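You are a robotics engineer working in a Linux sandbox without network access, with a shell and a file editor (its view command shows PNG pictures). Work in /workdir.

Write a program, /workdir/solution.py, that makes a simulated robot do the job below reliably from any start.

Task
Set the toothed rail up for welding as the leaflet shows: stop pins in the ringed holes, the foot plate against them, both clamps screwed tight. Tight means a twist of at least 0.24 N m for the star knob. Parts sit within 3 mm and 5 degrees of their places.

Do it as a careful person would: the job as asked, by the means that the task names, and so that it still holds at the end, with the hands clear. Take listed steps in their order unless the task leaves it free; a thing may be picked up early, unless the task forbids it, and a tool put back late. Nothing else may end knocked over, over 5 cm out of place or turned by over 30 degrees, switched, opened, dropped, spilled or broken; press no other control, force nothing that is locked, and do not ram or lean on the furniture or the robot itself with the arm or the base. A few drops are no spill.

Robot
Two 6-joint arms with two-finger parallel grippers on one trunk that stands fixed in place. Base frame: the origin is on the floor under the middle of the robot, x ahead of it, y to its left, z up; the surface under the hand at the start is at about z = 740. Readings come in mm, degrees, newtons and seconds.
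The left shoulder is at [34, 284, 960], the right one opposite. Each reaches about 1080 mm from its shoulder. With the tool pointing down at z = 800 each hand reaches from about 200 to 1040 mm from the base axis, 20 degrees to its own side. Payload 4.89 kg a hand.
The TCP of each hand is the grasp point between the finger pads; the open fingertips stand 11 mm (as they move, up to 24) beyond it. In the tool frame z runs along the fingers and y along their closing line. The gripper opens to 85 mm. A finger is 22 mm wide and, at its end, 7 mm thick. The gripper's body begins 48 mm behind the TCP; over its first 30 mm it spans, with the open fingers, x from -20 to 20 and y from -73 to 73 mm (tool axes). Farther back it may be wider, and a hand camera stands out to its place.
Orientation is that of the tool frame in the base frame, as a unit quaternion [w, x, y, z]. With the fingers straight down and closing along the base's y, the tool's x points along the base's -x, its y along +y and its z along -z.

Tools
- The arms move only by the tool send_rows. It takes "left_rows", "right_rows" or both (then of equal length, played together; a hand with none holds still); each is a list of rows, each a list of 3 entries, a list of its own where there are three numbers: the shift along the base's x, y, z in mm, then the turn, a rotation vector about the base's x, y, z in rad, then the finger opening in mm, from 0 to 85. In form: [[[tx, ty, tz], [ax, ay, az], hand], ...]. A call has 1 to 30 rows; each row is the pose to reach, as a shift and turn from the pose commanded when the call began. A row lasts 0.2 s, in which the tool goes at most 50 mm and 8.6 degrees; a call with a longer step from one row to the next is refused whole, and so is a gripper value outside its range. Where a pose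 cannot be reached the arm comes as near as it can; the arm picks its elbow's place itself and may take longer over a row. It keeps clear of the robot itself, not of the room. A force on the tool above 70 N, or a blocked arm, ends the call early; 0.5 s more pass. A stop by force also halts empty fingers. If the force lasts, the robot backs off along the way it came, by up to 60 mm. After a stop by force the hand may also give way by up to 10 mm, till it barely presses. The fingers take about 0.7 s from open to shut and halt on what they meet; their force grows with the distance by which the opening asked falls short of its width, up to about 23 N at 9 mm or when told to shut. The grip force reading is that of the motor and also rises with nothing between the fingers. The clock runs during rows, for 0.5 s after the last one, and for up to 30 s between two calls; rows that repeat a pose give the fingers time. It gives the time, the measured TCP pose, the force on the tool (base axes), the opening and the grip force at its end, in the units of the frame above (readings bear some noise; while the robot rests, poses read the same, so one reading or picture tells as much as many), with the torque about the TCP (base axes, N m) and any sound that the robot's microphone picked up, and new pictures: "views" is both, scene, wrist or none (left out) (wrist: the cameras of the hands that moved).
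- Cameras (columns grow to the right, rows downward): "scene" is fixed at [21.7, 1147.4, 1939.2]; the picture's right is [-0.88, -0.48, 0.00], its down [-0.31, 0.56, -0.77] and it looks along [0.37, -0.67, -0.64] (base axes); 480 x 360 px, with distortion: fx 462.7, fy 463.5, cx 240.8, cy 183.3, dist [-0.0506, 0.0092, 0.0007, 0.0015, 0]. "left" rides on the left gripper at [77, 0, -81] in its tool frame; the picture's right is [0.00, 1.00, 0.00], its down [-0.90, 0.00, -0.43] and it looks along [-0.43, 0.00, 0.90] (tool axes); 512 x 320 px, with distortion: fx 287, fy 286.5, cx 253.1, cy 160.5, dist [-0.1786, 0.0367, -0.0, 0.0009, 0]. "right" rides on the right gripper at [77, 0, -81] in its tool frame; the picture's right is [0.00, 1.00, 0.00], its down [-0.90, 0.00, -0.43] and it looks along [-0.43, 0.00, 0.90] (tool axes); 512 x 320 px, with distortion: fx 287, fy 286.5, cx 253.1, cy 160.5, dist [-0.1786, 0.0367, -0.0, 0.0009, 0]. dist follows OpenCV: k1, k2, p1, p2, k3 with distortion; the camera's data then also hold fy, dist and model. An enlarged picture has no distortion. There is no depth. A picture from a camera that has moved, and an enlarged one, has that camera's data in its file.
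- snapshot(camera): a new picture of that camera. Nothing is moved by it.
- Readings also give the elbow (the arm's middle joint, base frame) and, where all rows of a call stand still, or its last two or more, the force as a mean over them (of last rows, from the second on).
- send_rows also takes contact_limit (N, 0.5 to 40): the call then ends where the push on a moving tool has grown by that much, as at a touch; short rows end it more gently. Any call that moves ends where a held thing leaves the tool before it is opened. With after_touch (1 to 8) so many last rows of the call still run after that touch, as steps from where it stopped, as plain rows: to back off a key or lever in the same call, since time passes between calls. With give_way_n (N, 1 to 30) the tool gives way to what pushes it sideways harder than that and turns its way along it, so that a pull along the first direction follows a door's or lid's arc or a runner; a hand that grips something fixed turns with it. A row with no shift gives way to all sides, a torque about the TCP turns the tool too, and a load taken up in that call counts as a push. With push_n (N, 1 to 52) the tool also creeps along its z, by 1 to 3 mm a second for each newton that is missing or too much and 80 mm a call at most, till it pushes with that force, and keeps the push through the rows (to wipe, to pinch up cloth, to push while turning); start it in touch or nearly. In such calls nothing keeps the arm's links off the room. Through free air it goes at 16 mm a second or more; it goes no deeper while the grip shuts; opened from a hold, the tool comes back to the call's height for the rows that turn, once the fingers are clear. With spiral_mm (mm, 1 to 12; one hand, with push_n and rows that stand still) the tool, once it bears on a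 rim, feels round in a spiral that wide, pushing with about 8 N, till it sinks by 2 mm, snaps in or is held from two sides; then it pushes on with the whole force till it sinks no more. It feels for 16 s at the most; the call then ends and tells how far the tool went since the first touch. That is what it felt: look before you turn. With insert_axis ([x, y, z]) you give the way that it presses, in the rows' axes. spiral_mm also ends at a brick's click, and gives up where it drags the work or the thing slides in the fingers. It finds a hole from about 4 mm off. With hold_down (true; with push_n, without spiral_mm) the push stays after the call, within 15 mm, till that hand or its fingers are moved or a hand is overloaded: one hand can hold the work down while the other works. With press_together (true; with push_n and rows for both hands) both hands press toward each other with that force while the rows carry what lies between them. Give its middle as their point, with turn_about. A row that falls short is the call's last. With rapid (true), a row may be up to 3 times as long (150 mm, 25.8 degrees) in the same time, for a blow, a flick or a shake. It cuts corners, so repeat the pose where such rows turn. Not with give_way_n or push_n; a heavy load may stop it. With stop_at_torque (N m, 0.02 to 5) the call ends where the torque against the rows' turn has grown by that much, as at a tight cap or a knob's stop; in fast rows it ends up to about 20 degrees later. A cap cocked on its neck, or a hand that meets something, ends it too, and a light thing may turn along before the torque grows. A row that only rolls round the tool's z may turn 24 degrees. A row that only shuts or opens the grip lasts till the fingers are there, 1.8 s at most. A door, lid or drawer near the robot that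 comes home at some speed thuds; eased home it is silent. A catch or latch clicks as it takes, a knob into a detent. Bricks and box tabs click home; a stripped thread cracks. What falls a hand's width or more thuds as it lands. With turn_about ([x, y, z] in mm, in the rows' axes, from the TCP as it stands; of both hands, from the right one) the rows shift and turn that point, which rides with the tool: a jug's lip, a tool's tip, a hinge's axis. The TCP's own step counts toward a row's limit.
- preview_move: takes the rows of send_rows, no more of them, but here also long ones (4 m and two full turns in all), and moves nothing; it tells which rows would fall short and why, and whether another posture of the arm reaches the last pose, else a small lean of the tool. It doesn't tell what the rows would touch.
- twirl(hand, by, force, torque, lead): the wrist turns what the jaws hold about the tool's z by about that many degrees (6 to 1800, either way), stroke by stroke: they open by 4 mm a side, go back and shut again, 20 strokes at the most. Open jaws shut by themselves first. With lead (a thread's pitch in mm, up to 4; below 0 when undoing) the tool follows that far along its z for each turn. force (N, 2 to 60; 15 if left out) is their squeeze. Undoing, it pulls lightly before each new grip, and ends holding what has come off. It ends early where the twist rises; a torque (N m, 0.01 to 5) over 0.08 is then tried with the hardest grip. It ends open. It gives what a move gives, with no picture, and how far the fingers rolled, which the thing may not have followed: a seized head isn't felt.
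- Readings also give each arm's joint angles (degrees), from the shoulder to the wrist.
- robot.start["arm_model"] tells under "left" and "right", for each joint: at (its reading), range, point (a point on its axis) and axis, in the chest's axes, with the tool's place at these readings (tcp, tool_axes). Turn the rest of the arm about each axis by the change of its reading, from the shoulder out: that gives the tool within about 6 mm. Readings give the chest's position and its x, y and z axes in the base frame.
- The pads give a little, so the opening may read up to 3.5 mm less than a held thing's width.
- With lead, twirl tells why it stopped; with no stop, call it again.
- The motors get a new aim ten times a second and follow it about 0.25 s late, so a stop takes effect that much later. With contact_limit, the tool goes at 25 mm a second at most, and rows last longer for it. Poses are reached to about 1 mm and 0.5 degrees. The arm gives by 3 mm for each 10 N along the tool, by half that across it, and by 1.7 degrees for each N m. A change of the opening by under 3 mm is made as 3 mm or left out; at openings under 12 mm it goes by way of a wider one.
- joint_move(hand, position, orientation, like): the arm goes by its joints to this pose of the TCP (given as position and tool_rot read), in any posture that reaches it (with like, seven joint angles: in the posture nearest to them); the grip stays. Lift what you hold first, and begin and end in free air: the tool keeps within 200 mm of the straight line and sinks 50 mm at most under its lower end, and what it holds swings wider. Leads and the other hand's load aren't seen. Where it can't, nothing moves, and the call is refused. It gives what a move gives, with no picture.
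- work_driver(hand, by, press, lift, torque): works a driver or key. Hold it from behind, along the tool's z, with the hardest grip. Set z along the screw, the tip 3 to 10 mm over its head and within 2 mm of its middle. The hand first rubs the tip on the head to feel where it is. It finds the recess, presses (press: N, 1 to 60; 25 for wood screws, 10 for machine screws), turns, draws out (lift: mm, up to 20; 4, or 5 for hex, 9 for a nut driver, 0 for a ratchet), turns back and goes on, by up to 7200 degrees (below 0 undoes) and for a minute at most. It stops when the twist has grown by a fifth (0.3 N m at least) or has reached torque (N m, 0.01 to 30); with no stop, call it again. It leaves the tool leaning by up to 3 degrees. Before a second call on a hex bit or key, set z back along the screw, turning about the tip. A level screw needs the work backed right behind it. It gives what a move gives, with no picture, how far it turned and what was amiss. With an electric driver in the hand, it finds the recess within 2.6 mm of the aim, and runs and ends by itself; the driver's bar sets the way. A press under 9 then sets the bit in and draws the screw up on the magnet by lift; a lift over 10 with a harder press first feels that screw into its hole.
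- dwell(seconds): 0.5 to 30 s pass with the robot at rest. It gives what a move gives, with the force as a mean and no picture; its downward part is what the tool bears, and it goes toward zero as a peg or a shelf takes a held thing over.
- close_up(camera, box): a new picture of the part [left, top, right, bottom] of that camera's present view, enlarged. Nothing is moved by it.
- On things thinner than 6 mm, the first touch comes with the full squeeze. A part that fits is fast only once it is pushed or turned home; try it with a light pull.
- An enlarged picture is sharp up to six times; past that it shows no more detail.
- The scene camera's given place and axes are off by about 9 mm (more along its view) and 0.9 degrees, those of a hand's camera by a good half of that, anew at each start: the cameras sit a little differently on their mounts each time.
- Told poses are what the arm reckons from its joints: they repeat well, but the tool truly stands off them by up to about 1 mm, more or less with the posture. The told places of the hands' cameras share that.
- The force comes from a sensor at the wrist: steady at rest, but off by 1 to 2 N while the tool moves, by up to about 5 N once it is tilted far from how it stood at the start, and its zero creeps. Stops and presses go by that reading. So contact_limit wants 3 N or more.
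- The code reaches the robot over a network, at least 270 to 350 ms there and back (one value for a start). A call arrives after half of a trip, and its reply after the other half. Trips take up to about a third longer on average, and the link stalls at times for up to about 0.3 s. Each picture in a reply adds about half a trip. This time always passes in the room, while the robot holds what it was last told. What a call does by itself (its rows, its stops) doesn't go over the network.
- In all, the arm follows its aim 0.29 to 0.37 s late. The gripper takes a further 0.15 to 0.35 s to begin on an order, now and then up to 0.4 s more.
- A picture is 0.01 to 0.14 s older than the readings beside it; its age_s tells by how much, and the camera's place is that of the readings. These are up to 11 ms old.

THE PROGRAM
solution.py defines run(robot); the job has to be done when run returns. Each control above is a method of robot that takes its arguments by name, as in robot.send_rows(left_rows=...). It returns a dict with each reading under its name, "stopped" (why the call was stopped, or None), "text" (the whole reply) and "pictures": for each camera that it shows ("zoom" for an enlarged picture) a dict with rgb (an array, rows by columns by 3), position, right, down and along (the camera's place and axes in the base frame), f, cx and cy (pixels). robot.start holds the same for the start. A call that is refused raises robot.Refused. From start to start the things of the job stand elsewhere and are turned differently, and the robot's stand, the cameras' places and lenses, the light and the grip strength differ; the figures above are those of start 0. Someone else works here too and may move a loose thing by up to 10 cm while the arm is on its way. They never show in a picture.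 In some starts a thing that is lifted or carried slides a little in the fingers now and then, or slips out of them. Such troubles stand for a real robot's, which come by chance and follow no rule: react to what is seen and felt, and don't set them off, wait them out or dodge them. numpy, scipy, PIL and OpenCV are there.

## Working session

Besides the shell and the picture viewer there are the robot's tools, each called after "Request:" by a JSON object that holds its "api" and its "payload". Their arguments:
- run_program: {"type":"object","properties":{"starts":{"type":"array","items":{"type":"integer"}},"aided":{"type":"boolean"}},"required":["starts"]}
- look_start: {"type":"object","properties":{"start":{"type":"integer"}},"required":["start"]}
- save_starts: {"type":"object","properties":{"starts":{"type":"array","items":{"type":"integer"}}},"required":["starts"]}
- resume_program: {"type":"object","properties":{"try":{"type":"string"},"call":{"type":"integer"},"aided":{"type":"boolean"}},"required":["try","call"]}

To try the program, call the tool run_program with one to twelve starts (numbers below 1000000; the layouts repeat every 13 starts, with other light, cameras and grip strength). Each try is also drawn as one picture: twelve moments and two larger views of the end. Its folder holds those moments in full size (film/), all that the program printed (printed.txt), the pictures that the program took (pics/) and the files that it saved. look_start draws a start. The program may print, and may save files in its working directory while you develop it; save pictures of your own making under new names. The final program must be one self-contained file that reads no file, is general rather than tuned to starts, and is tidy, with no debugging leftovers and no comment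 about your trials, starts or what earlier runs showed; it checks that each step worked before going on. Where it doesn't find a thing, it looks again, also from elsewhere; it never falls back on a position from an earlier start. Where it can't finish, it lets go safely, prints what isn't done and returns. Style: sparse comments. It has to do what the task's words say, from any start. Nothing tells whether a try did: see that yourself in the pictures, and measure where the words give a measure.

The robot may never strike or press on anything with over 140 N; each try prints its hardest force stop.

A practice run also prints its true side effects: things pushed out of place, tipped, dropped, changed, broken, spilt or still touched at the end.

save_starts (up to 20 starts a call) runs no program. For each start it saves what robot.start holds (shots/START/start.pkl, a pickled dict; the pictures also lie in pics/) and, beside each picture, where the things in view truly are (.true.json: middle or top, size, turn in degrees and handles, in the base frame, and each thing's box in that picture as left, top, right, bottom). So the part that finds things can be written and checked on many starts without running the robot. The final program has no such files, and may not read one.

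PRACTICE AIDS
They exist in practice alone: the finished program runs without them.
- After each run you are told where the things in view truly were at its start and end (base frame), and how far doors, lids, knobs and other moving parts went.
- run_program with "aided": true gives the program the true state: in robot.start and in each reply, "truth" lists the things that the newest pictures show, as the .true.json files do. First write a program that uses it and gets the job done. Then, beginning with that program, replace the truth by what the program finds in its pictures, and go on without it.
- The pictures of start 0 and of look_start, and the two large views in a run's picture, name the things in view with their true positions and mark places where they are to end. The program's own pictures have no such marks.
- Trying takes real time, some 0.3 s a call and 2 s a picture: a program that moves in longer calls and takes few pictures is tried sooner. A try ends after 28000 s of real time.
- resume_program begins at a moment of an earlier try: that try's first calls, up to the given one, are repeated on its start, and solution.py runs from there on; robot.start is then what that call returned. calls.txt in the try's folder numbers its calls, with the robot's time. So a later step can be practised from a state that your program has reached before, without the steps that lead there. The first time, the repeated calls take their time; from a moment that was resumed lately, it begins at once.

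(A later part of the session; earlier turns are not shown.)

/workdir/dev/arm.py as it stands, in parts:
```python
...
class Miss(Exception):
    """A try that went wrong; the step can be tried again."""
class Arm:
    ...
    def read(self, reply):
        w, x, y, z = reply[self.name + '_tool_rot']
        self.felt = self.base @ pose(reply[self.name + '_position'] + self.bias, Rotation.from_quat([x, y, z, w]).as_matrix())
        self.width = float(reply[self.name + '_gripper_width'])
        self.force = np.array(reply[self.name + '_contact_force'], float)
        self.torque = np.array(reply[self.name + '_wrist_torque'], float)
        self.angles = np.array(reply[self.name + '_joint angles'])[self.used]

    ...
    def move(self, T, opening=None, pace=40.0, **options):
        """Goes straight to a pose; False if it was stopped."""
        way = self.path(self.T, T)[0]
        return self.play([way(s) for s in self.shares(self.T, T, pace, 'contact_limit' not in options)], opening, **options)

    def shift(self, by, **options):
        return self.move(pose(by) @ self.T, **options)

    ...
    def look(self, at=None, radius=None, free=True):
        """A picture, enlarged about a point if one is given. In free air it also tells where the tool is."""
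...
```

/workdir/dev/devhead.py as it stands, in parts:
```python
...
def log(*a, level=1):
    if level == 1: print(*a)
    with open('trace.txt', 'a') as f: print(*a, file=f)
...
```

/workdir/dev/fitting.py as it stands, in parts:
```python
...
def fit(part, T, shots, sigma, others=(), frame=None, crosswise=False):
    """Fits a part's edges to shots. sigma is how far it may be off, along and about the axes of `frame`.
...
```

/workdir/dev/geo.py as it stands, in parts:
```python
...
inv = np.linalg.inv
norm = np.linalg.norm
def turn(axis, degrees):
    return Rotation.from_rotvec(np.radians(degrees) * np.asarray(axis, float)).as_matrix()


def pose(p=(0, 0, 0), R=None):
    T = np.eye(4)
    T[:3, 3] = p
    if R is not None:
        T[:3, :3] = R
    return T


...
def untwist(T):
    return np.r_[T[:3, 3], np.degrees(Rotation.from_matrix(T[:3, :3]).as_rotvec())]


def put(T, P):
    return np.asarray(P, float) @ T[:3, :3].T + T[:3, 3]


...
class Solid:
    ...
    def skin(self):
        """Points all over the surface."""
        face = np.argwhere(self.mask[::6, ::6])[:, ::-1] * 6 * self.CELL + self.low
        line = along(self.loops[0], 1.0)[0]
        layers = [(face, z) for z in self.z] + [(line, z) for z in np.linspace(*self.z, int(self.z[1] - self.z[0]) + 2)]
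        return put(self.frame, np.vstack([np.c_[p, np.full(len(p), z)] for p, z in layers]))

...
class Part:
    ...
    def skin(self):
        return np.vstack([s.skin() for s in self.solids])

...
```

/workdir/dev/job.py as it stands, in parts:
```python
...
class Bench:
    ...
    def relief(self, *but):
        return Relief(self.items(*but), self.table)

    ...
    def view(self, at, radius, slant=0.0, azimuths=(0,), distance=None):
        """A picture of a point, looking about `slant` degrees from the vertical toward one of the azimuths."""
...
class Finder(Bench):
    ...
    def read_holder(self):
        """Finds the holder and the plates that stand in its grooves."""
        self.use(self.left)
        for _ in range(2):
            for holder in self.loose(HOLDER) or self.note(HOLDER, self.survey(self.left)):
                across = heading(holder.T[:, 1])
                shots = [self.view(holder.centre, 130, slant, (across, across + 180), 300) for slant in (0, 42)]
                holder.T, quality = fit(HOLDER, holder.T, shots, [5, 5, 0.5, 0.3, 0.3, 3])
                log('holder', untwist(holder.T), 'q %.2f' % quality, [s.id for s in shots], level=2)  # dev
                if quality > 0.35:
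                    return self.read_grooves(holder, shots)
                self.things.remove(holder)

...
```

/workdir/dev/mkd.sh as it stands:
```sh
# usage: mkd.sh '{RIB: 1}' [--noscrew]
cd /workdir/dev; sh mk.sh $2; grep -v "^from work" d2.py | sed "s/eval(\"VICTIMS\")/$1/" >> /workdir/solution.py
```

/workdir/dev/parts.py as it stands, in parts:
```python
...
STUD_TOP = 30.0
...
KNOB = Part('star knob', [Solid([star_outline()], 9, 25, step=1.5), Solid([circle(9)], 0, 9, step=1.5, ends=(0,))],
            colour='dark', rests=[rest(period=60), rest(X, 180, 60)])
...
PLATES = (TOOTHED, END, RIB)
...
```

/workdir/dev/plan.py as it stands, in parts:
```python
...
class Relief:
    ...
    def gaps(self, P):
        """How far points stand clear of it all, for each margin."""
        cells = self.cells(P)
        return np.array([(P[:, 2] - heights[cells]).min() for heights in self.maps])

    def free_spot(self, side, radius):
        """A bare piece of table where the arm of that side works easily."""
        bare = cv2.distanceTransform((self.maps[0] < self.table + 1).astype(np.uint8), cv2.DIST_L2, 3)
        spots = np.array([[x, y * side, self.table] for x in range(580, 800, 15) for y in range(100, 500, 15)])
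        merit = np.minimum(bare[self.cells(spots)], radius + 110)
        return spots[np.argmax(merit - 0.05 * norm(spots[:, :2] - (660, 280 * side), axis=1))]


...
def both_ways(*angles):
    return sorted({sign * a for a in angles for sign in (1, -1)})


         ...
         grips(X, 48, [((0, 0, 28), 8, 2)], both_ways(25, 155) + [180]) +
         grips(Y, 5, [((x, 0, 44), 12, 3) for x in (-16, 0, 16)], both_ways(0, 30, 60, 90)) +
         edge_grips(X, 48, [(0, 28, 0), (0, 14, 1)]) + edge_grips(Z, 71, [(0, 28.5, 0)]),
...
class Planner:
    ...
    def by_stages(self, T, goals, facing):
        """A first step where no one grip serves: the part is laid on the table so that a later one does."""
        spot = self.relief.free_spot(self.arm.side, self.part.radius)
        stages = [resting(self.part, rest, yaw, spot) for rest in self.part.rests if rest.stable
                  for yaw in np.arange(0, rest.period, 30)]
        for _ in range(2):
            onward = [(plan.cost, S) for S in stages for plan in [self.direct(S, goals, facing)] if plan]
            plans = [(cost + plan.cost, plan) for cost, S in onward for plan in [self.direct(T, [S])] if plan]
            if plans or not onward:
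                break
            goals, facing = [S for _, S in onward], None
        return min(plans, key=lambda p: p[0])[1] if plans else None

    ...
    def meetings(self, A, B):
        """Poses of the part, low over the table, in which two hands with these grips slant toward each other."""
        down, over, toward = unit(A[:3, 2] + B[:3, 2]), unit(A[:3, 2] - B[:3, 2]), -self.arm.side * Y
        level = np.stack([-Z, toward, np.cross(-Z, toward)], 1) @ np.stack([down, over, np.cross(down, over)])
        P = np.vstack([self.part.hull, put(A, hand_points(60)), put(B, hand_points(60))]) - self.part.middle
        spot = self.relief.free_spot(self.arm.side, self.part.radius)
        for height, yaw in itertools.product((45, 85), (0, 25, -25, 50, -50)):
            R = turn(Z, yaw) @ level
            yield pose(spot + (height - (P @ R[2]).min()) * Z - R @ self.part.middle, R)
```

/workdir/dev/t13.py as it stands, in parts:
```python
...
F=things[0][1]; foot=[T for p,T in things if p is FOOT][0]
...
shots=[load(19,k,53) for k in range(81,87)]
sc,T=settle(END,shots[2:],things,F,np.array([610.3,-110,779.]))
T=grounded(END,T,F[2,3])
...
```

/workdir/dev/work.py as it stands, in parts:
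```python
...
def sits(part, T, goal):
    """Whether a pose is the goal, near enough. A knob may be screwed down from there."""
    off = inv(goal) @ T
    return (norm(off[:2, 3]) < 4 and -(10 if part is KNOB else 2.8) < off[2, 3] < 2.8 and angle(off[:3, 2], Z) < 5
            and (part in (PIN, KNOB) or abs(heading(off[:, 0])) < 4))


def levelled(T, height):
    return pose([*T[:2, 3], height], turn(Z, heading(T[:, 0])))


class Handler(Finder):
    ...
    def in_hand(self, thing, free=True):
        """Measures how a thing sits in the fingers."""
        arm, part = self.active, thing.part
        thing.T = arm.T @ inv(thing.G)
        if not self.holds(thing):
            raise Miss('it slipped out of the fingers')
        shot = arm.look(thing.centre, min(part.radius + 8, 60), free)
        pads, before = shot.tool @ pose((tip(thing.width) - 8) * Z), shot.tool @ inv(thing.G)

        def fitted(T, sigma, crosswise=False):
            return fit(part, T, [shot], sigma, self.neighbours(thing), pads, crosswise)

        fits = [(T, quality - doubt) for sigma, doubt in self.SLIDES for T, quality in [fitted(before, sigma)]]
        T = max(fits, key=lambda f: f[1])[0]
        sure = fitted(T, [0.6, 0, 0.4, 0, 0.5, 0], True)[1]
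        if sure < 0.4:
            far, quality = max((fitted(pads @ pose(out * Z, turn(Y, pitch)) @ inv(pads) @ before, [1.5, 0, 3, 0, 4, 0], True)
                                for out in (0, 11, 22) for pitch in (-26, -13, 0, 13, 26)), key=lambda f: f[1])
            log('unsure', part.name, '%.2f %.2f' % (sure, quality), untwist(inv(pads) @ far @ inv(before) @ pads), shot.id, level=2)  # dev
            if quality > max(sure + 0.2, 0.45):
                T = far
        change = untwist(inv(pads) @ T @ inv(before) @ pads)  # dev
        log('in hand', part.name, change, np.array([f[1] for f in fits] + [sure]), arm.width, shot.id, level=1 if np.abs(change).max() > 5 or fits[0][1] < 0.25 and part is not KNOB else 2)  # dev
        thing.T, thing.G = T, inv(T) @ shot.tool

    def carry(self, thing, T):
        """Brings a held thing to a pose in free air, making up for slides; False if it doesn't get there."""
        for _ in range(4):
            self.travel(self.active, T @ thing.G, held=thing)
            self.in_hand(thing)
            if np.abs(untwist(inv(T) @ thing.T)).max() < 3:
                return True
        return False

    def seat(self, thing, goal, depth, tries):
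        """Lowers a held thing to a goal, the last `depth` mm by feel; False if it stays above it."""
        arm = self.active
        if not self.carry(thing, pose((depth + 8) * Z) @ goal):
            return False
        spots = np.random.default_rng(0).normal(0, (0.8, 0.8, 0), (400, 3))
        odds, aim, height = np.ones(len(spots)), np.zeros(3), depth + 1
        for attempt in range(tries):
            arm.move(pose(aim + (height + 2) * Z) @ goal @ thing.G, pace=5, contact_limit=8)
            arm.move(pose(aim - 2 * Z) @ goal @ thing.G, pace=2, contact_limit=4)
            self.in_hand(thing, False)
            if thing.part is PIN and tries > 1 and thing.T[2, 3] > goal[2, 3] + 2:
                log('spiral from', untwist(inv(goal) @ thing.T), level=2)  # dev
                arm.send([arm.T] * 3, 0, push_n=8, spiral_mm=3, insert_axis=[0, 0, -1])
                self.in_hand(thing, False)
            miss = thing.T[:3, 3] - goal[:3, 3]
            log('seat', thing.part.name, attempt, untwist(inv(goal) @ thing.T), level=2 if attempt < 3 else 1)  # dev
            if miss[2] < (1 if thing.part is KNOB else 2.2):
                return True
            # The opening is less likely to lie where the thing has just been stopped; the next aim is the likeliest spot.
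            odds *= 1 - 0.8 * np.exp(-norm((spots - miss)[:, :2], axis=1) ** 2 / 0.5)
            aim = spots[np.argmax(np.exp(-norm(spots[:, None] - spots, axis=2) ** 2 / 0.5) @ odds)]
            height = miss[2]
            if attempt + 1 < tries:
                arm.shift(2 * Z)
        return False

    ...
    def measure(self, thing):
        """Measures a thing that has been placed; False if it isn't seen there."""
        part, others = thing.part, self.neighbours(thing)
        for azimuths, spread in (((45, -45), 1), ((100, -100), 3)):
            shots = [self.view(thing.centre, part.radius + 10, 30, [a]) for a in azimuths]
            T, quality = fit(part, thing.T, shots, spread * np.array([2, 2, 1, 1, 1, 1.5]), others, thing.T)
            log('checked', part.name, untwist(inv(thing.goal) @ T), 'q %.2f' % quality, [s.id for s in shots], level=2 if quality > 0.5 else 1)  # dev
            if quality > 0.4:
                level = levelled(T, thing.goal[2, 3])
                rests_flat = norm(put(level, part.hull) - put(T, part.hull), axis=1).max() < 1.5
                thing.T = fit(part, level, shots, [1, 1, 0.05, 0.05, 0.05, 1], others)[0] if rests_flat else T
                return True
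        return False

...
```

View /tmp/a.png

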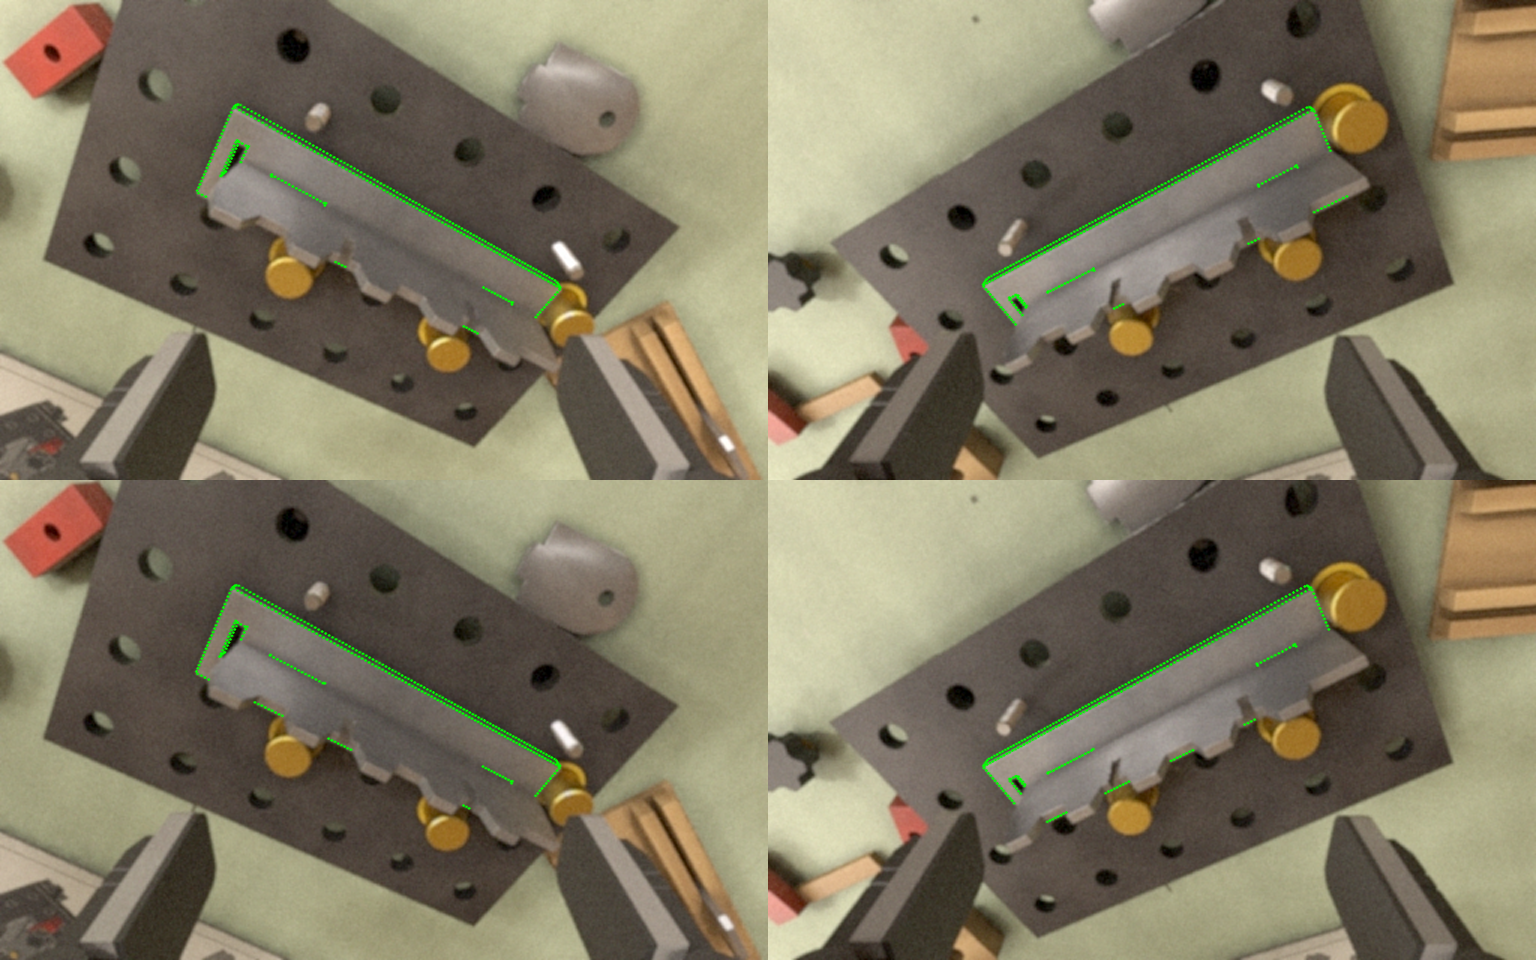

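```bash
cd /workdir/dev; cat > sub.py <<'E'
def sub(f,a,b,n=1):
    s=open(f).read(); assert a in s,(f,a); open(f,'w').write(s.replace(a,b,n))
E
python3 - <<'E'
from sub import sub
sub('plan.py','''    def free_spot(self, side, radius):
        """A bare piece of table where the arm of that side works easily."""''','''    def free_spot(self, side, radius, farthest=500):
        """A bare piece of table where the arm of that side works easily."""''')
sub('plan.py','for y in range(100, 500, 15)','for y in range(100, farthest, 15)')
sub('plan.py','''        spot = self.relief.free_spot(self.arm.side, self.part.radius)
        for height, yaw in itertools.product((45, 85), (0, 25, -25, 50, -50)):
            R = turn(Z, yaw) @ level
            yield pose(spot + (height - (P @ R[2]).min()) * Z - R @ self.part.middle, R)''','''        spots = [self.relief.free_spot(side * self.arm.side, self.part.radius, far) for far in (400, 260) for side in (1, -1)]
        for spot, yaw in itertools.product(spots, (0, 25, -25, 50, -50)):
            R = turn(Z, yaw) @ level
            yield pose(spot + (45 - self.relief.gaps(spot + P @ R.T)[2]) * Z - R @ self.part.middle, R)''')
sub('plan.py','P = np.vstack([self.part.hull, put(A','P = np.vstack([self.part.skin[::5], put(A')
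sub('plan.py','for x in (-16, 0, 16)], both_ways(0, 30, 60, 90)','for x in (-17, 0, 17)], both_ways(0, 30, 60, 90)',2)
sub('work.py','''        sure = fitted(T, [0.6, 0, 0.4, 0, 0.5, 0], True)[1]
        if sure < 0.4:''','''        sure = fitted(T, [0.6, 0, 0.4, 0, 0.5, 0], True)[1] if part in PLATES else 1
        if sure < 0.4:''')
sub('work.py',"for out in (0, 11, 22) for pitch in (-26, -13, 0, 13, 26))","for out in (11, 22) for pitch in (-12, 0, 12))")
sub('work.py','''            return False
        spots = np.random''','''            return False
        if thing.part is KNOB and tries > 1:
            goal = self.feel_stud(thing, goal)
        spots = np.random''')
sub('work.py','''    def seat(self, thing''','''    def feel_stud(self, knob, goal):
        """Touches the stud's end with the rim of a held knob's hub; gives the goal at the height that was felt."""
        arm = self.active
        beside = pose(5 * arm.T[:3, 1]) @ goal @ knob.G
        arm.move(pose(9 * Z) @ beside, pace=5, contact_limit=8)
        if arm.move(pose(-6 * Z) @ beside, pace=2, contact_limit=4):
            raise Miss('the stud was not felt')
        end = (arm.look(knob.centre, 30, False).tool @ inv(knob.G))[2, 3] - self.F[2, 3]
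        log('stud felt at %.2f' % end, level=2)  # dev
        arm.shift(3 * Z)
        return pose((end - STUD_TOP) * Z) @ goal

    def seat(self, thing''')
sub('work.py','''            shots = [self.view(thing.centre, part.radius + 10, 30, [a]) for a in azimuths]
''','''            shots = [self.view(thing.centre, part.radius + 10, slant, [a]) for slant, a in zip((0, 30, 30), (0, *azimuths))]
''')
sub('work.py','''                level = levelled(T, thing.goal[2, 3])
                rests_flat = norm(put(level, part.hull) - put(T, part.hull), axis=1).max() < 1.5
                thing.T = fit(part, level, shots, [1, 1, 0.05, 0.05, 0.05, 1], others)[0] if rests_flat else T
''','''                level = levelled(T, thing.goal[2, 3])
                thing.T = fit(part, level, shots[:1], [1, 1, 0, 0, 0, 1], others)[0] if sits(part, T, level) else T
                log('  level', untwist(inv(thing.goal) @ thing.T), level=2)  # dev
''')
sub('work.py',"if quality > 0.4:","if quality > 0.35:")
E
python3 t13.py 2>&1 | sed -n 5p | cut -c1-100;  sh mkd.sh '{RIB: 0.4, END: 0.5, TOOTHED: 0.7, KNOB: 0.3, CLAMP: 0.3}' --noscrew
```

```text
[Plan(cost=np.float64(5.841052377388569), arm=<arm.Arm object at 0x7fcc63962e90>, grip=Grip(G=array(
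1887 /workdir/solution.py
```

Request:
{"api": "run_program", "payload": {"starts": [53,54,56,57,58,59], "aided": true}}

```text
start 53: the program ran to its end; ended at 1037 s after 635 calls; force stops 0; side effects: none; picture: runs/020_start53/film.png
truly, at the start (base frame, mm): stop pin middle [760.0, -160.0, 759.0], turned 12.0 degrees; stop pin middle [795.0, -245.0, 759.0], turned 11.0 degrees; stop pin middle [505.0, -311.0, 759.0], turned -101.0 degrees; slotted foot plate middle [483.0, 370.0, 756.0], turned -101.0 degrees; toothed plate middle [680.0, 350.0, 776.0], turned -68.0 degrees; notched rib middle [591.0, 400.0, 767.0], turned -68.0 degrees; notched rib middle [621.0, 324.0, 767.0], turned -68.0 degrees; round-topped end plate middle [652.0, 248.0, 781.0], turned -68.0 degrees; strap clamp middle [615.0, -188.0, 750.0], turned -96.0 degrees; strap clamp middle [509.0, -192.0, 747.0], turned -179.0 degrees; star knob middle [420.0, -233.0, 752.0], turned 131.0 degrees; star knob middle [600.0, -343.0, 752.0], turned 130.0 degrees; batten middle [632.0, -220.0, 744.0], turned -96.0 degrees; pin block middle [688.0, -270.0, 751.0], turned -90.0 degrees; plate holder middle [651.0, 336.0, 751.0], turned -68.0 degrees; plate rest middle [483.0, 372.0, 746.0], turned -101.0 degrees
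truly, at the end (base frame, mm): stop pin middle [568.0, 145.0, 782.0], turned 14.0 degrees; stop pin middle [618.0, 95.0, 782.0], turned 11.0 degrees; stop pin middle [618.0, -5.0, 782.0], turned -52.0 degrees; slotted foot plate middle [581.0, 33.0, 781.0], turned -90.0 degrees; toothed plate middle [581.0, 40.0, 808.0], turned -90.0 degrees; notched rib middle [590.0, 400.0, 767.0], turned -68.0 degrees; notched rib middle [624.0, 201.0, 761.0], turned 96.0 degrees; round-topped end plate middle [582.0, -56.0, 813.0], turned 180.0 degrees; strap clamp middle [615.0, -188.0, 750.0], turned -96.0 degrees; strap clamp middle [509.0, -192.0, 747.0], turned -179.0 degrees; star knob middle [420.0, -233.0, 752.0], turned 131.0 degrees; star knob middle [600.0, -343.0, 752.0], turned 130.0 degrees; plate rest middle [483.0, 372.0, 746.0], turned -101.0 degrees; plate holder middle [651.0, 336.0, 751.0], turned -68.0 degrees; pin block middle [688.0, -270.0, 751.0], turned -90.0 degrees; batten middle [632.0, -220.0, 744.0], turned -96.0 degrees
ers [581.  39. 862.] from [679. 350. 776.] 80
toothed plate: it slipped out of the fingers; trying again.
  search toothed plate [581.  39. 862.] [84, 85, 86, 87] [[581.0, 39.0, 808.0], [581.0, 100.0, 826.0], [577.0, -21.0, 834.0], [386.0, 38.0, 806.0]]
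  found 0.77 [583.6  49.3 815.8] tilt 0
seat end plate 3 [-0.49  0.02  5.14  0.05  0.05 -0.2 ]
seat end plate 4 [-0.5  -0.01  5.15  0.04  0.06 -0.2 ]
seat end plate 5 [ 0.25  0.4   5.79  0.09  0.01 -0.23]
seat end plate 6 [ 0.23 -0.08  5.77  0.1  -0.04 -0.24]
seat end plate 7 [-0.2   0.35  5.16  0.12 -0.01 -0.22]
seat end plate 8 [-0.27  0.28 -0.34 -0.1   0.05 -0.16]
DROP rib
  LOST it slipped out of the fingers [607. 243. 821.] from [621. 324. 767.] 126
rib 1: it slipped out of the fingers; trying again.
  search rib [607. 243. 821.] [130, 131, 132, 133] [[624.0, 197.0, 758.0], [415.0, 225.0, 810.0]]
  found 0.92 [623.1 200.9 761.1] tilt 180
rib 1: there is no way to take it as it lies; trying again.
  search rib [623. 201. 761.] [141, 142, 143, 144] [[624.0, 197.0, 761.0], [441.0, 199.0, 842.0], [417.0, 210.0, 806.0]]
  found 0.92 [623.2 200.8 761.1] tilt 180
rib 1: there is no way to take it as it lies; trying again.
  search rib [623. 201. 761.] [152, 153, 154, 155] [[624.0, 197.0, 758.0], [452.0, 190.0, 858.0], [442.0, 201.0, 845.0]]
  found 0.91 [623.2 201.  761.1] tilt 180
rib 1: there is no way to take it as it lies; trying again.
  search rib [623. 201. 761.] [163, 164, 165, 166] [[624.0, 196.0, 758.0], [441.0, 201.0, 842.0], [450.0, 194.0, 854.0]]
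  found 0.88 [623.3 200.9 761.1] tilt 180
rib 1: there is no way to take it as it lies; trying again.
  search rib [623. 201. 761.] [174, 175, 176, 177] [[624.0, 197.0, 758.0], [450.0, 194.0, 854.0], [431.0, 208.0, 830.0]]
  found 0.93 [623.2 200.9 761.1] tilt 180
rib 1: there is no way to take it as it lies; trying again.
  search rib [623. 201. 761.] [185, 186, 187, 188] [[624.0, 197.0, 758.0], [440.0, 198.0, 842.0], [450.0, 193.0, 854.0]]
  found 0.91 [623.3 200.8 761.1] tilt 180
rib 1: there is no way to take it as it lies; trying again.
  search rib [623. 201. 761.] [196, 197, 198, 199] [[624.0, 196.0, 758.0], [442.0, 208.0, 842.0], [422.0, 217.0, 818.0]]
  found 0.92 [623.3 200.9 761.1] tilt 180
rib 1: there is no way to take it as it lies; trying again.
Stopped: rib 1 went wrong again and again. Not done: rib 1, rib 2, foot plate against the pins, clamp 1, clamp 2, checking the rail, star knob 1, tightening knob 1, star knob 2, tightening knob 2.

start 54: the program ran to its end; ended at 1120 s after 598 calls; force stops 0; side effects: none; picture: runs/020_start54/film.png
truly, at the start (base frame, mm): stop pin middle [735.0, -172.0, 759.0], turned 45.0 degrees; stop pin middle [895.0, -279.0, 759.0], turned -129.0 degrees; stop pin middle [663.0, -385.0, 759.0], turned -77.0 degrees; slotted foot plate middle [540.0, 311.0, 756.0], turned -101.0 degrees; toothed plate middle [740.0, 377.0, 776.0], turned -84.0 degrees; notched rib middle [667.0, 450.0, 767.0], turned -84.0 degrees; notched rib middle [676.0, 368.0, 767.0], turned -84.0 degrees; round-topped end plate middle [685.0, 287.0, 781.0], turned -84.0 degrees; strap clamp middle [590.0, -164.0, 747.0], turned 17.0 degrees; strap clamp middle [557.0, -260.0, 747.0], turned 109.0 degrees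; star knob middle [953.0, -332.0, 752.0], turned 153.0 degrees; star knob middle [588.0, -394.0, 752.0], turned 1.0 degrees; plate holder middle [708.0, 372.0, 751.0], turned -84.0 degrees; plate rest middle [540.0, 313.0, 746.0], turned -101.0 degrees; batten middle [690.0, -235.0, 744.0], turned -90.0 degrees; pin block middle [788.0, -270.0, 751.0], turned -90.0 degrees
truly, at the end (base frame, mm): stop pin middle [668.0, 145.0, 782.0], turned 92.0 degrees; stop pin middle [718.0, 95.0, 782.0], turned -128.0 degrees; stop pin middle [718.0, -5.0, 782.0], turned -77.0 degrees; slotted foot plate middle [681.0, 33.0, 781.0], turned -90.0 degrees; toothed plate middle [681.0, 40.0, 808.0], turned -90.0 degrees; notched rib middle [681.0, 42.0, 826.0], turned -6.0 degrees; notched rib middle [682.0, 80.0, 806.0], turned 0.0 degrees; round-topped end plate middle [682.0, -56.0, 813.0], turned -180.0 degrees; strap clamp middle [590.0, -164.0, 747.0], turned 17.0 degrees; strap clamp middle [557.0, -260.0, 747.0], turned 109.0 degrees; star knob middle [953.0, -332.0, 752.0], turned 153.0 degrees; star knob middle [588.0, -394.0, 752.0], turned 1.0 degrees; plate rest middle [540.0, 313.0, 746.0], turned -101.0 degrees; plate holder middle [708.0, 374.0, 751.0], turned -84.0 degrees; batten middle [690.0, -235.0, 744.0], turned -90.0 degrees
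DROP toothed plate
  LOST it slipped out of the fingers [688.  71. 869.] from [741. 377. 777.] 70
toothed plate: it slipped out of the fingers; trying again.
  search toothed plate [688.  71. 869.] [74, 75, 76, 77] [[682.0, 40.0, 808.0], [691.0, 178.0, 778.0], [492.0, 68.0, 810.0]]
  found 0.71 [689.6 167.6 793.6] tilt 69
plan toothed plate True left 6.0 [ 10.58  11.32  27.    88.44 -19.61 -19.61] 54 (66, 62)
plan toothed plate True right 6.0 [-25.     0.    41.62   0.   180.     0.  ] 5 (17, 17)
take toothed plate off [-0.53 -0.2  -0.63  0.08 -0.15  0.18] q 0.80 86
DROP end plate
  LOST it slipped out of the fingers [683. -56. 894.] from [687. 287. 782.] 100
end plate: it slipped out of the fingers; trying again.
  search end plate [683. -56. 894.] [104, 105, 106, 107] [[683.0, -56.0, 813.0], [636.0, -189.0, 754.0], [886.0, -170.0, 837.0], [572.0, -265.0, 758.0]]
  found 0.87 [ 640.8 -190.5  753.6] tilt 70
plan end plate True right 5.6 [   0.    -12.46   40.46 -100.84 -100.84  -41.77] 48 (60, 60)
DROP rib
  LOST it slipped out of the fingers [683.  11. 880.] from [668. 450. 768.] 137
rib 2: it slipped out of the fingers; trying again.
  search rib [683.  11. 880.] [141, 142, 143, 144] [[683.0, 11.0, 806.0], [694.0, 38.0, 838.0], [596.0, -182.0, 766.0]]
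  search rib [ 594. -110.  777.] [145, 146, 147, 148] [[700.0, 45.0, 830.0], [450.0, -238.0, 758.0], [438.0, -260.0, 786.0]]
  found 0.17 [ 436.4 -238.8  742.6] tilt 90
  found 0.33 [ 425.2 -276.6  764.1] tilt 90
  search rib [594. 150. 777.] [157, 158, 159, 160] [[459.0, 353.0, 750.0], [691.0, 40.0, 846.0]]
  search rib [ 814. -110.  777.] [161, 162, 163, 164] [[884.0, -170.0, 806.0], [606.0, -154.0, 778.0]]
  found 0.27 [ 580.6 -156.8  765.5] tilt 83
  search rib [814. 150. 777.] [169, 170, 171, 172] []
  search rib [ 594. -360.  777.] [173, 174, 175, 176] [[457.0, -203.0, 754.0]]
  search rib [ 814. -360.  777.] [177, 178, 179, 180] [[1017.0, -449.0, 834.0], [1001.0, -500.0, 826.0], [907.0, -430.0, 862.0]]
  search rib [594. 400. 777.] [181, 182, 183, 184] [[552.0, 593.0, 822.0], [610.0, 604.0, 826.0], [458.0, 497.0, 746.0]]
  search rib [814. 400. 777.] [185, 186, 187, 188] [[789.0, 593.0, 826.0], [930.0, 602.0, 822.0], [887.0, 472.0, 858.0]]
Stopped: no loose rib was found. Not done: rib 2, foot plate against the pins, clamp 1, clamp 2, checking the rail, star knob 1, tightening knob 1, star knob 2, tightening knob 2.

start 56: the program ran to its end; ended at 881 s after 530 calls; force stops 0; side effects: none; picture: runs/020_start56/film.png
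truly, at the start (base frame, mm): stop pin middle [745.0, -187.0, 759.0], turned 61.0 degrees; stop pin middle [737.0, -252.0, 759.0], turned 137.0 degrees; stop pin middle [585.0, -458.0, 759.0], turned 86.0 degrees; slotted foot plate middle [464.0, 259.0, 756.0], turned -93.0 degrees; toothed plate middle [662.0, 204.0, 776.0], turned -115.0 degrees; notched rib middle [638.0, 304.0, 767.0], turned -115.0 degrees; notched rib middle [604.0, 229.0, 767.0], turned -115.0 degrees; round-topped end plate middle [569.0, 155.0, 781.0], turned -115.0 degrees; strap clamp middle [586.0, -262.0, 747.0], turned -121.0 degrees; strap clamp middle [571.0, -398.0, 750.0], turned -92.0 degrees; star knob middle [499.0, -294.0, 752.0], turned 92.0 degrees; star knob middle [756.0, -403.0, 752.0], turned -8.0 degrees; batten middle [593.0, -369.0, 744.0], turned -92.0 degrees; pin block middle [688.0, -370.0, 751.0], turned -90.0 degrees; plate holder middle [633.0, 216.0, 751.0], turned -115.0 degrees; leaflet middle [916.0, -192.0, 873.0], turned -95.0 degrees
truly, at the end (base frame, mm): stop pin middle [568.0, 46.0, 782.0], turned 62.0 degrees; stop pin middle [618.0, -5.0, 782.0], turned 137.0 degrees; stop pin middle [618.0, -105.0, 782.0], turned 85.0 degrees; slotted foot plate middle [581.0, -66.0, 781.0], turned -90.0 degrees; toothed plate middle [618.0, 144.0, 773.0], turned -105.0 degrees; notched rib middle [638.0, 304.0, 767.0], turned -115.0 degrees; notched rib middle [604.0, 229.0, 767.0], turned -115.0 degrees; round-topped end plate middle [569.0, 155.0, 781.0], turned -115.0 degrees; strap clamp middle [586.0, -262.0, 747.0], turned -121.0 degrees; strap clamp middle [571.0, -398.0, 750.0], turned -92.0 degrees; star knob middle [499.0, -294.0, 752.0],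 turned 92.0 degrees; star knob middle [756.0, -403.0, 752.0], turned -8.0 degrees; batten middle [593.0, -369.0, 744.0], turned -92.0 degrees; plate rest middle [465.0, 261.0, 746.0], turned -93.0 degrees; pin block middle [688.0, -370.0, 751.0], turned -90.0 degrees; plate holder middle [633.0, 216.0, 751.0], turned -115.0 degrees
DROP toothed plate
  LOST it slipped out of the fingers [617.  57. 869.] from [663. 204. 776.] 70
toothed plate: it slipped out of the fingers; trying again.
  search toothed plate [617.  57. 869.] [74, 75, 76, 77] [[417.0, 53.0, 826.0], [612.0, 141.0, 770.0]]
  found 0.09 [339.7  13.7 808.3] tilt 95
  found 0.78 [617.4 143.6 773.3] tilt 92
toothed plate: there is no way to take it as it lies; trying again.
  search toothed plate [617. 144. 773.] [89, 90, 91, 92] [[425.0, 137.0, 810.0], [612.0, 142.0, 770.0]]
  found 0.06 [344.8 141.5 796.8] tilt 34
  found 0.78 [617.5 143.7 773.3] tilt 92
toothed plate: there is no way to take it as it lies; trying again.
  search toothed plate [617. 144. 773.] [104, 105, 106, 107] [[424.0, 137.0, 810.0], [612.0, 142.0, 770.0]]
  found 0.03 [318.6 165.3 799.9] tilt 143
  found 0.77 [617.6 143.9 773.2] tilt 92
toothed plate: there is no way to take it as it lies; trying again.
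  search toothed plate [618. 144. 773.] [119, 120, 121, 122] [[420.0, 146.0, 806.0], [612.0, 142.0, 770.0]]
  found 0.04 [313.2 182.7 792.2] tilt 114
  found 0.77 [617.4 143.6 773.4] tilt 92
toothed plate: there is no way to take it as it lies; trying again.
  search toothed plate [617. 144. 773.] [134, 135, 136, 137] [[425.0, 136.0, 810.0], [612.0, 142.0, 770.0]]
  found 0.09 [348.4 161.4 790.6] tilt 154
  found 0.77 [617.5 143.7 773.2] tilt 92
toothed plate: there is no way to take it as it lies; trying again.
  search toothed plate [617. 144. 773.] [149, 150, 151, 152] [[425.0, 136.0, 810.0], [612.0, 142.0, 770.0]]
  found 0.12 [347.3 142.7 815.6] tilt 48
  found 0.79 [617.3 143.8 773.5] tilt 92
toothed plate: there is no way to take it as it lies; trying again.
  search toothed plate [617. 144. 774.] [164, 165, 166, 167] [[425.0, 136.0, 810.0], [612.0, 142.0, 770.0]]
  found 0.07 [352.1 121.7 810.6] tilt 167
  found 0.77 [617.4 143.5 773.4] tilt 92
toothed plate: there is no way to take it as it lies; trying again.
Stopped: toothed plate went wrong again and again. Not done: toothed plate, end plate, rib 1, rib 2, foot plate against the pins, clamp 1, clamp 2, checking the rail, star knob 1, tightening knob 1, star knob 2, tightening knob 2.

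start 57: the program ran to its end; ended at 1186 s after 690 calls; force stops 0; side effects: none; picture: runs/020_start57/film.png
truly, at the start (base frame, mm): stop pin middle [890.0, -62.0, 759.0], turned 108.0 degrees; stop pin middle [996.0, -117.0, 759.0], turned -94.0 degrees; stop pin middle [682.0, -307.0, 759.0], turned 62.0 degrees; slotted foot plate middle [617.0, 324.0, 756.0], turned -98.0 degrees; toothed plate middle [840.0, 350.0, 776.0], turned -62.0 degrees; notched rib middle [747.0, 392.0, 767.0], turned -62.0 degrees; notched rib middle [784.0, 319.0, 767.0], turned -62.0 degrees; round-topped end plate middle [822.0, 246.0, 781.0], turned -62.0 degrees; strap clamp middle [734.0, -112.0, 750.0], turned -103.0 degrees; strap clamp middle [721.0, -170.0, 750.0], turned -103.0 degrees; star knob middle [870.0, -363.0, 752.0], turned 49.0 degrees; star knob middle [671.0, -221.0, 752.0], turned 93.0 degrees; plate rest middle [617.0, 326.0, 746.0], turned -98.0 degrees; plate holder middle [813.0, 334.0, 751.0], turned -62.0 degrees; batten middle [748.0, -146.0, 744.0], turned -103.0 degrees
truly, at the end (base frame, mm): stop pin middle [718.0, 195.0, 782.0], turned 115.0 degrees; stop pin middle [768.0, 145.0, 782.0], turned -137.0 degrees; stop pin middle [768.0, 45.0, 782.0], turned 63.0 degrees; slotted foot plate middle [731.0, 83.0, 781.0], turned -90.0 degrees; toothed plate middle [731.0, 90.0, 808.0], turned -90.0 degrees; notched rib middle [746.0, 392.0, 767.0], turned -62.0 degrees; notched rib middle [784.0, 319.0, 767.0], turned -62.0 degrees; round-topped end plate middle [796.0, -181.0, 756.0], turned -82.0 degrees; strap clamp middle [735.0, -112.0, 750.0], turned -103.0 degrees; strap clamp middle [721.0, -170.0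, 750.0], turned -103.0 degrees; star knob middle [870.0, -363.0, 752.0], turned 49.0 degrees; star knob middle [671.0, -221.0, 752.0], turned 93.0 degrees; plate rest middle [617.0, 326.0, 746.0], turned -98.0 degrees
rue right 7.9 [  10.      0.     43.74   -0.   -160.     -0.  ] 5 (17, 17)
take toothed plate off [-0.78  0.06 -0.19 -0.05 -0.09  0.04] q 0.83 87
GAP
seat end plate 3 [-0.15 -0.37  6.03 -0.08  0.38 -0.16]
seat end plate 4 [-0.25 -0.37  5.96 -0.14  0.33 -0.15]
seat end plate 5 [-0.26 -0.22  6.33 -0.23  0.35 -0.14]
seat end plate 6 [-0.55 -0.65  5.25 -0.25  0.49 -0.11]
seat end plate 7 [ 0.27 -0.16  6.48 -0.22  0.42 -0.14]
seat end plate 8 [-0.02 -0.19  6.3  -0.26  0.38 -0.15]
seat end plate 9 [ 0.19 -0.13  6.36 -0.03  0.11 -0.14]
seat end plate 10 [-0.08 -0.31  6.04 -0.08  0.11 -0.13]
seat end plate 11 [-0.14 -0.29  6.06 -0.37  0.15 -0.14]
  LOST it does not go in [731.  -6. 819.] from [821. 247. 781.] 122
end plate: it does not go in; trying again.
  search end plate [821. 248. 781.] [128, 129, 130, 131] [[822.0, 245.0, 778.0], [985.0, 355.0, 822.0]]
  found 0.95 [821.  247.4 780.8] tilt 1
DROP end plate
  LOST it slipped out of the fingers [731.  -7. 894.] from [821. 247. 781.] 139
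end plate: it slipped out of the fingers; trying again.
  search end plate [731.  -7. 894.] [143, 144, 145, 146] [[730.0, -7.0, 813.0], [526.0, 142.0, 770.0], [793.0, -177.0, 754.0], [704.0, -181.0, 750.0]]
  found 0.86 [ 796.2 -180.3  754.9] tilt 112
end plate: there is no way to take it as it lies; trying again.
  search end plate [ 796. -180.  755.] [154, 155, 156, 157] [[795.0, -181.0, 754.0]]
  found 0.86 [ 796.2 -180.6  755.4] tilt 112
end plate: there is no way to take it as it lies; trying again.
GAP
  search end plate [ 796. -181.  755.] [173, 174, 175, 176] [[795.0, -181.0, 754.0]]
  found 0.88 [ 796.  -180.5  755.3] tilt 112
end plate: there is no way to take it as it lies; trying again.
  search end plate [ 796. -180.  755.] [184, 185, 186, 187] [[795.0, -181.0, 754.0]]
  found 0.86 [ 796.  -180.5  755.3] tilt 112
end plate: there is no way to take it as it lies; trying again.
  search end plate [ 796. -180.  755.] [195, 196, 197, 198] [[795.0, -181.0, 754.0]]
  found 0.89 [ 796.2 -180.6  754.9] tilt 112
end plate: there is no way to take it as it lies; trying again.
  search end plate [ 796. -181.  755.] [206, 207, 208, 209] [[795.0, -181.0, 754.0]]
  found 0.84 [ 796.2 -180.4  755.3] tilt 112
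end plate: there is no way to take it as it lies; trying again.
Stopped: end plate went wrong again and again. Not done: end plate, rib 1, rib 2, foot plate against the pins, clamp 1, clamp 2, checking the rail, star knob 1, tightening knob 1, star knob 2, tightening knob 2.

start 58: the program ran to its end; ended at 1307 s after 777 calls; force stops 0; side effects: none; picture: runs/020_start58/film.png
truly, at the start (base frame, mm): stop pin middle [668.0, -197.0, 759.0], turned 102.0 degrees; stop pin middle [742.0, -231.0, 759.0], turned -15.0 degrees; stop pin middle [754.0, -359.0, 759.0], turned 75.0 degrees; slotted foot plate middle [504.0, 185.0, 756.0], turned -126.0 degrees; toothed plate middle [695.0, 246.0, 776.0], turned -89.0 degrees; notched rib middle [630.0, 326.0, 767.0], turned -89.0 degrees; notched rib middle [631.0, 244.0, 767.0], turned -89.0 degrees; round-topped end plate middle [631.0, 162.0, 781.0], turned -89.0 degrees; strap clamp middle [425.0, -288.0, 747.0], turned 30.0 degrees; strap clamp middle [573.0, -332.0, 750.0], turned -56.0 degrees; star knob middle [547.0, -405.0, 752.0], turned 140.0 degrees; star knob middle [617.0, -429.0, 752.0], turned -158.0 degrees; batten middle [574.0, -295.0, 744.0], turned -56.0 degrees; pin block middle [688.0, -320.0, 751.0], turned -90.0 degrees; plate holder middle [663.0, 245.0, 751.0], turned -89.0 degrees; leaflet middle [902.0, -114.0, 873.0], turned -85.0 degrees
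truly, at the end (base frame, mm): stop pin middle [568.0, 95.0, 782.0], turned 13.0 degrees; stop pin middle [618.0, 45.0, 782.0], turned -15.0 degrees; stop pin middle [618.0, -55.0, 782.0], turned 77.0 degrees; slotted foot plate middle [581.0, -17.0, 781.0], turned -90.0 degrees; toothed plate middle [581.0, -10.0, 808.0], turned -90.0 degrees; notched rib middle [581.0, -39.0, 806.0], turned -180.0 degrees; notched rib middle [581.0, 30.0, 806.0], turned -180.0 degrees; round-topped end plate middle [581.0, -107.0, 813.0], turned -179.0 degrees; strap clamp middle [539.0, 70.0, 787.0], turned -90.0 degrees; strap clamp middle [539.0, -80.0, 787.0], turned -90.0 degrees; star knob middle [538.0, -80.0, 817.0], turned 100.0 degrees; batten middle [574.0, -295.0, 744.0], turned -56.0 degrees; pin block middle [688.0, -320.0, 751.0], turned -90.0 degrees; plate rest middle [506.0, 187.0, 746.0], turned -126.0 degrees; plate holder middle [663.0, 245.0, 751.0], turned -89.0 degrees
DROP toothed plate
  LOST it slipped out of the fingers [671. 190. 847.] from [696. 247. 777.] 70
toothed plate: it slipped out of the fingers; trying again.
  search toothed plate [671. 190. 847.] [74, 75, 76, 77] [[697.0, 243.0, 779.0]]
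  found 0.95 [696.  246.9 786.2] tilt 0
DROP rib
  LOST it slipped out of the fingers [590.  66. 880.] from [632. 245. 767.] 107
rib 1: it slipped out of the fingers; trying again.
  search rib [590.  66. 880.] [111, 112, 113, 114] [[582.0, 30.0, 806.0], [687.0, 186.0, 767.0], [373.0, 190.0, 751.0], [373.0, 186.0, 775.0]]
  found 0.96 [690.9 188.5 765.3] tilt 90
plan rib True left 3.8 [  0.   -20.85  21.   -90.    -0.    -0.  ] 42 (54, 50)
plan rib True right 3.8 [   0.      0.     41.61  127.28 -127.28    0.  ] 48 (60, 60)
take rib off [-0.79  0.01 -0.63 -0.05 -0.01 -0.04] q 0.80 123
DROP star knob
  LOST it slipped out of the fingers [ 548. -342.  795.] from [ 550. -405.  753.] 190
star knob 1: it slipped out of the fingers; trying again.
  search star knob [ 548. -342.  795.] [194, 195, 196, 197] [[540.0, -421.0, 755.0]]
  found 0.64 [ 541.2 -419.   758.4] tilt 90
plan star knob False right 7.3 [  9.12   5.27  33.86 159.94  42.86 -45.86] 39.6 (51.6, 51.6)
  LOST the fingers missed it [ 541. -419.  758.] from [ 541. -419.  758.] 203
star knob 1: the fingers missed it; trying again.
  search star knob [ 541. -419.  758.] [207, 208, 209, 210] [[548.0, -424.0, 755.0], [490.0, -632.0, 795.0], [683.0, -627.0, 807.0]]
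  found 0.60 [ 548.8 -421.8  758.1] tilt 90
plan star knob False right 6.0 [ -7.22  12.51  31.44 128.75 -74.33  53.33] 35 (47, 47)

start 59: the program ran to its end; ended at 1052 s after 620 calls; force stops 0; side effects: none; picture: runs/020_start59/film.png
truly, at the start (base frame, mm): stop pin middle [619.0, -308.0, 759.0], turned -153.0 degrees; stop pin middle [609.0, -469.0, 759.0], turned -54.0 degrees; stop pin middle [578.0, -535.0, 759.0], turned -41.0 degrees; slotted foot plate middle [510.0, 206.0, 756.0], turned -83.0 degrees; toothed plate middle [679.0, 176.0, 776.0], turned -94.0 degrees; notched rib middle [620.0, 261.0, 767.0], turned -94.0 degrees; notched rib middle [615.0, 179.0, 767.0], turned -94.0 degrees; round-topped end plate middle [610.0, 97.0, 781.0], turned -94.0 degrees; strap clamp middle [440.0, -218.0, 747.0], turned -175.0 degrees; strap clamp middle [554.0, -404.0, 750.0], turned -82.0 degrees; star knob middle [823.0, -366.0, 752.0], turned -143.0 degrees; star knob middle [447.0, -28.0, 752.0], turned 30.0 degrees; batten middle [571.0, -372.0, 744.0], turned -82.0 degrees; plate holder middle [647.0, 177.0, 751.0], turned -94.0 degrees; pin block middle [688.0, -370.0, 751.0], turned -90.0 degrees; plate rest middle [509.0, 208.0, 746.0], turned -83.0 degrees
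truly, at the end (base frame, mm): stop pin middle [568.0, 45.0, 782.0], turned -149.0 degrees; stop pin middle [618.0, -5.0, 782.0], turned -54.0 degrees; stop pin middle [618.0, -105.0, 782.0], turned -41.0 degrees; slotted foot plate middle [581.0, -66.0, 781.0], turned -90.0 degrees; toothed plate middle [582.0, -60.0, 808.0], turned -90.0 degrees; notched rib middle [620.0, 261.0, 767.0], turned -94.0 degrees; notched rib middle [615.0, 179.0, 767.0], turned -94.0 degrees; round-topped end plate middle [648.0, -42.0, 779.0], turned -142.0 degrees; strap clamp middle [440.0, -218.0, 747.0], turned -175.0 degrees; strap clamp middle [554.0, -404.0, 750.0], turned -82.0 degrees; star knob middle [823.0, -366.0, 752.0], turned -143.0 degrees; star knob middle [447.0, -28.0, 752.0], turned 30.0 degrees; batten middle [571.0, -372.0, 744.0], turned -82.0 degrees; pin block middle [688.0, -370.0, 751.0], turned -90.0 degrees; plate rest middle [509.0, 208.0, 746.0], turned -83.0 degrees; plate holder middle [647.0, 177.0, 751.0], turned -94.0 degrees
pped out of the fingers; trying again.
  search toothed plate [643.  89. 866.] [75, 76, 77, 78] [[674.0, 159.0, 782.0]]
  found 0.91 [671.  158.7 795.4] tilt 3
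plan end plate True left 2.1 [  0.     0.    47.61 127.28 127.28   0.  ] 48 (60, 60)
DROP end plate
  LOST it slipped out of the fingers [592. -71. 894.] from [611.  98. 781.] 97
end plate: it slipped out of the fingers; trying again.
  search end plate [592. -71. 894.] [101, 102, 103, 104] [[378.0, -174.0, 766.0], [648.0, -43.0, 782.0]]
  found 0.08 [ 340.4 -190.1  742.3] tilt 90
  found 1.04 [649.5 -40.9 778.9] tilt 90
end plate: there is no way to take it as it lies; trying again.
  search end plate [649. -41. 779.] [116, 117, 118, 119] [[446.0, -44.0, 842.0], [646.0, -41.0, 786.0], [615.0, -88.0, 862.0]]
  found -0.00 [439.1 -67.3 870.4] tilt 83
  found 1.01 [649.5 -41.1 778.9] tilt 90
end plate: there is no way to take it as it lies; trying again.
  search end plate [650. -41. 779.] [131, 132, 133, 134] [[445.0, -34.0, 842.0], [646.0, -41.0, 786.0], [615.0, -91.0, 862.0]]
  found 0.01 [452.4 -28.  855.7] tilt 90
  found 1.04 [649.6 -41.1 778.9] tilt 90
end plate: there is no way to take it as it lies; trying again.
  search end plate [650. -41. 779.] [146, 147, 148, 149] [[446.0, -34.0, 842.0], [646.0, -41.0, 786.0], [615.0, -90.0, 862.0]]
  found 0.04 [455.  -27.3 855.3] tilt 89
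  found 1.05 [649.8 -41.  778.9] tilt 90
end plate: there is no way to take it as it lies; trying again.
  search end plate [650. -41. 779.] [161, 162, 163, 164] [[446.0, -39.0, 842.0], [646.0, -41.0, 786.0], [615.0, -89.0, 862.0]]
  found 0.01 [454.1 -32.8 855.2] tilt 92
  found 1.03 [649.7 -41.  778.9] tilt 90
end plate: there is no way to take it as it lies; trying again.
  search end plate [650. -41. 779.] [176, 177, 178, 179] [[446.0, -40.0, 842.0], [646.0, -41.0, 786.0], [615.0, -89.0, 862.0]]
  found 0.03 [488.2 -30.6 850.8] tilt 84
  found 1.02 [649.7 -41.  778.9] tilt 90
end plate: there is no way to take it as it lies; trying again.
  search end plate [650. -41. 779.] [191, 192, 193, 194] [[446.0, -40.0, 842.0], [646.0, -41.0, 786.0], [615.0, -88.0, 862.0]]
  found 0.01 [453.6 -37.  854.9] tilt 89
  found 1.08 [649.7 -41.  778.9] tilt 90
end plate: there is no way to take it as it lies; trying again.
Stopped: end plate went wrong again and again. Not done: end plate, rib 1, rib 2, foot plate against the pins, clamp 1, clamp 2, checking the rail, star knob 1, tightening knob 1, star knob 2, tightening knob 2.
```

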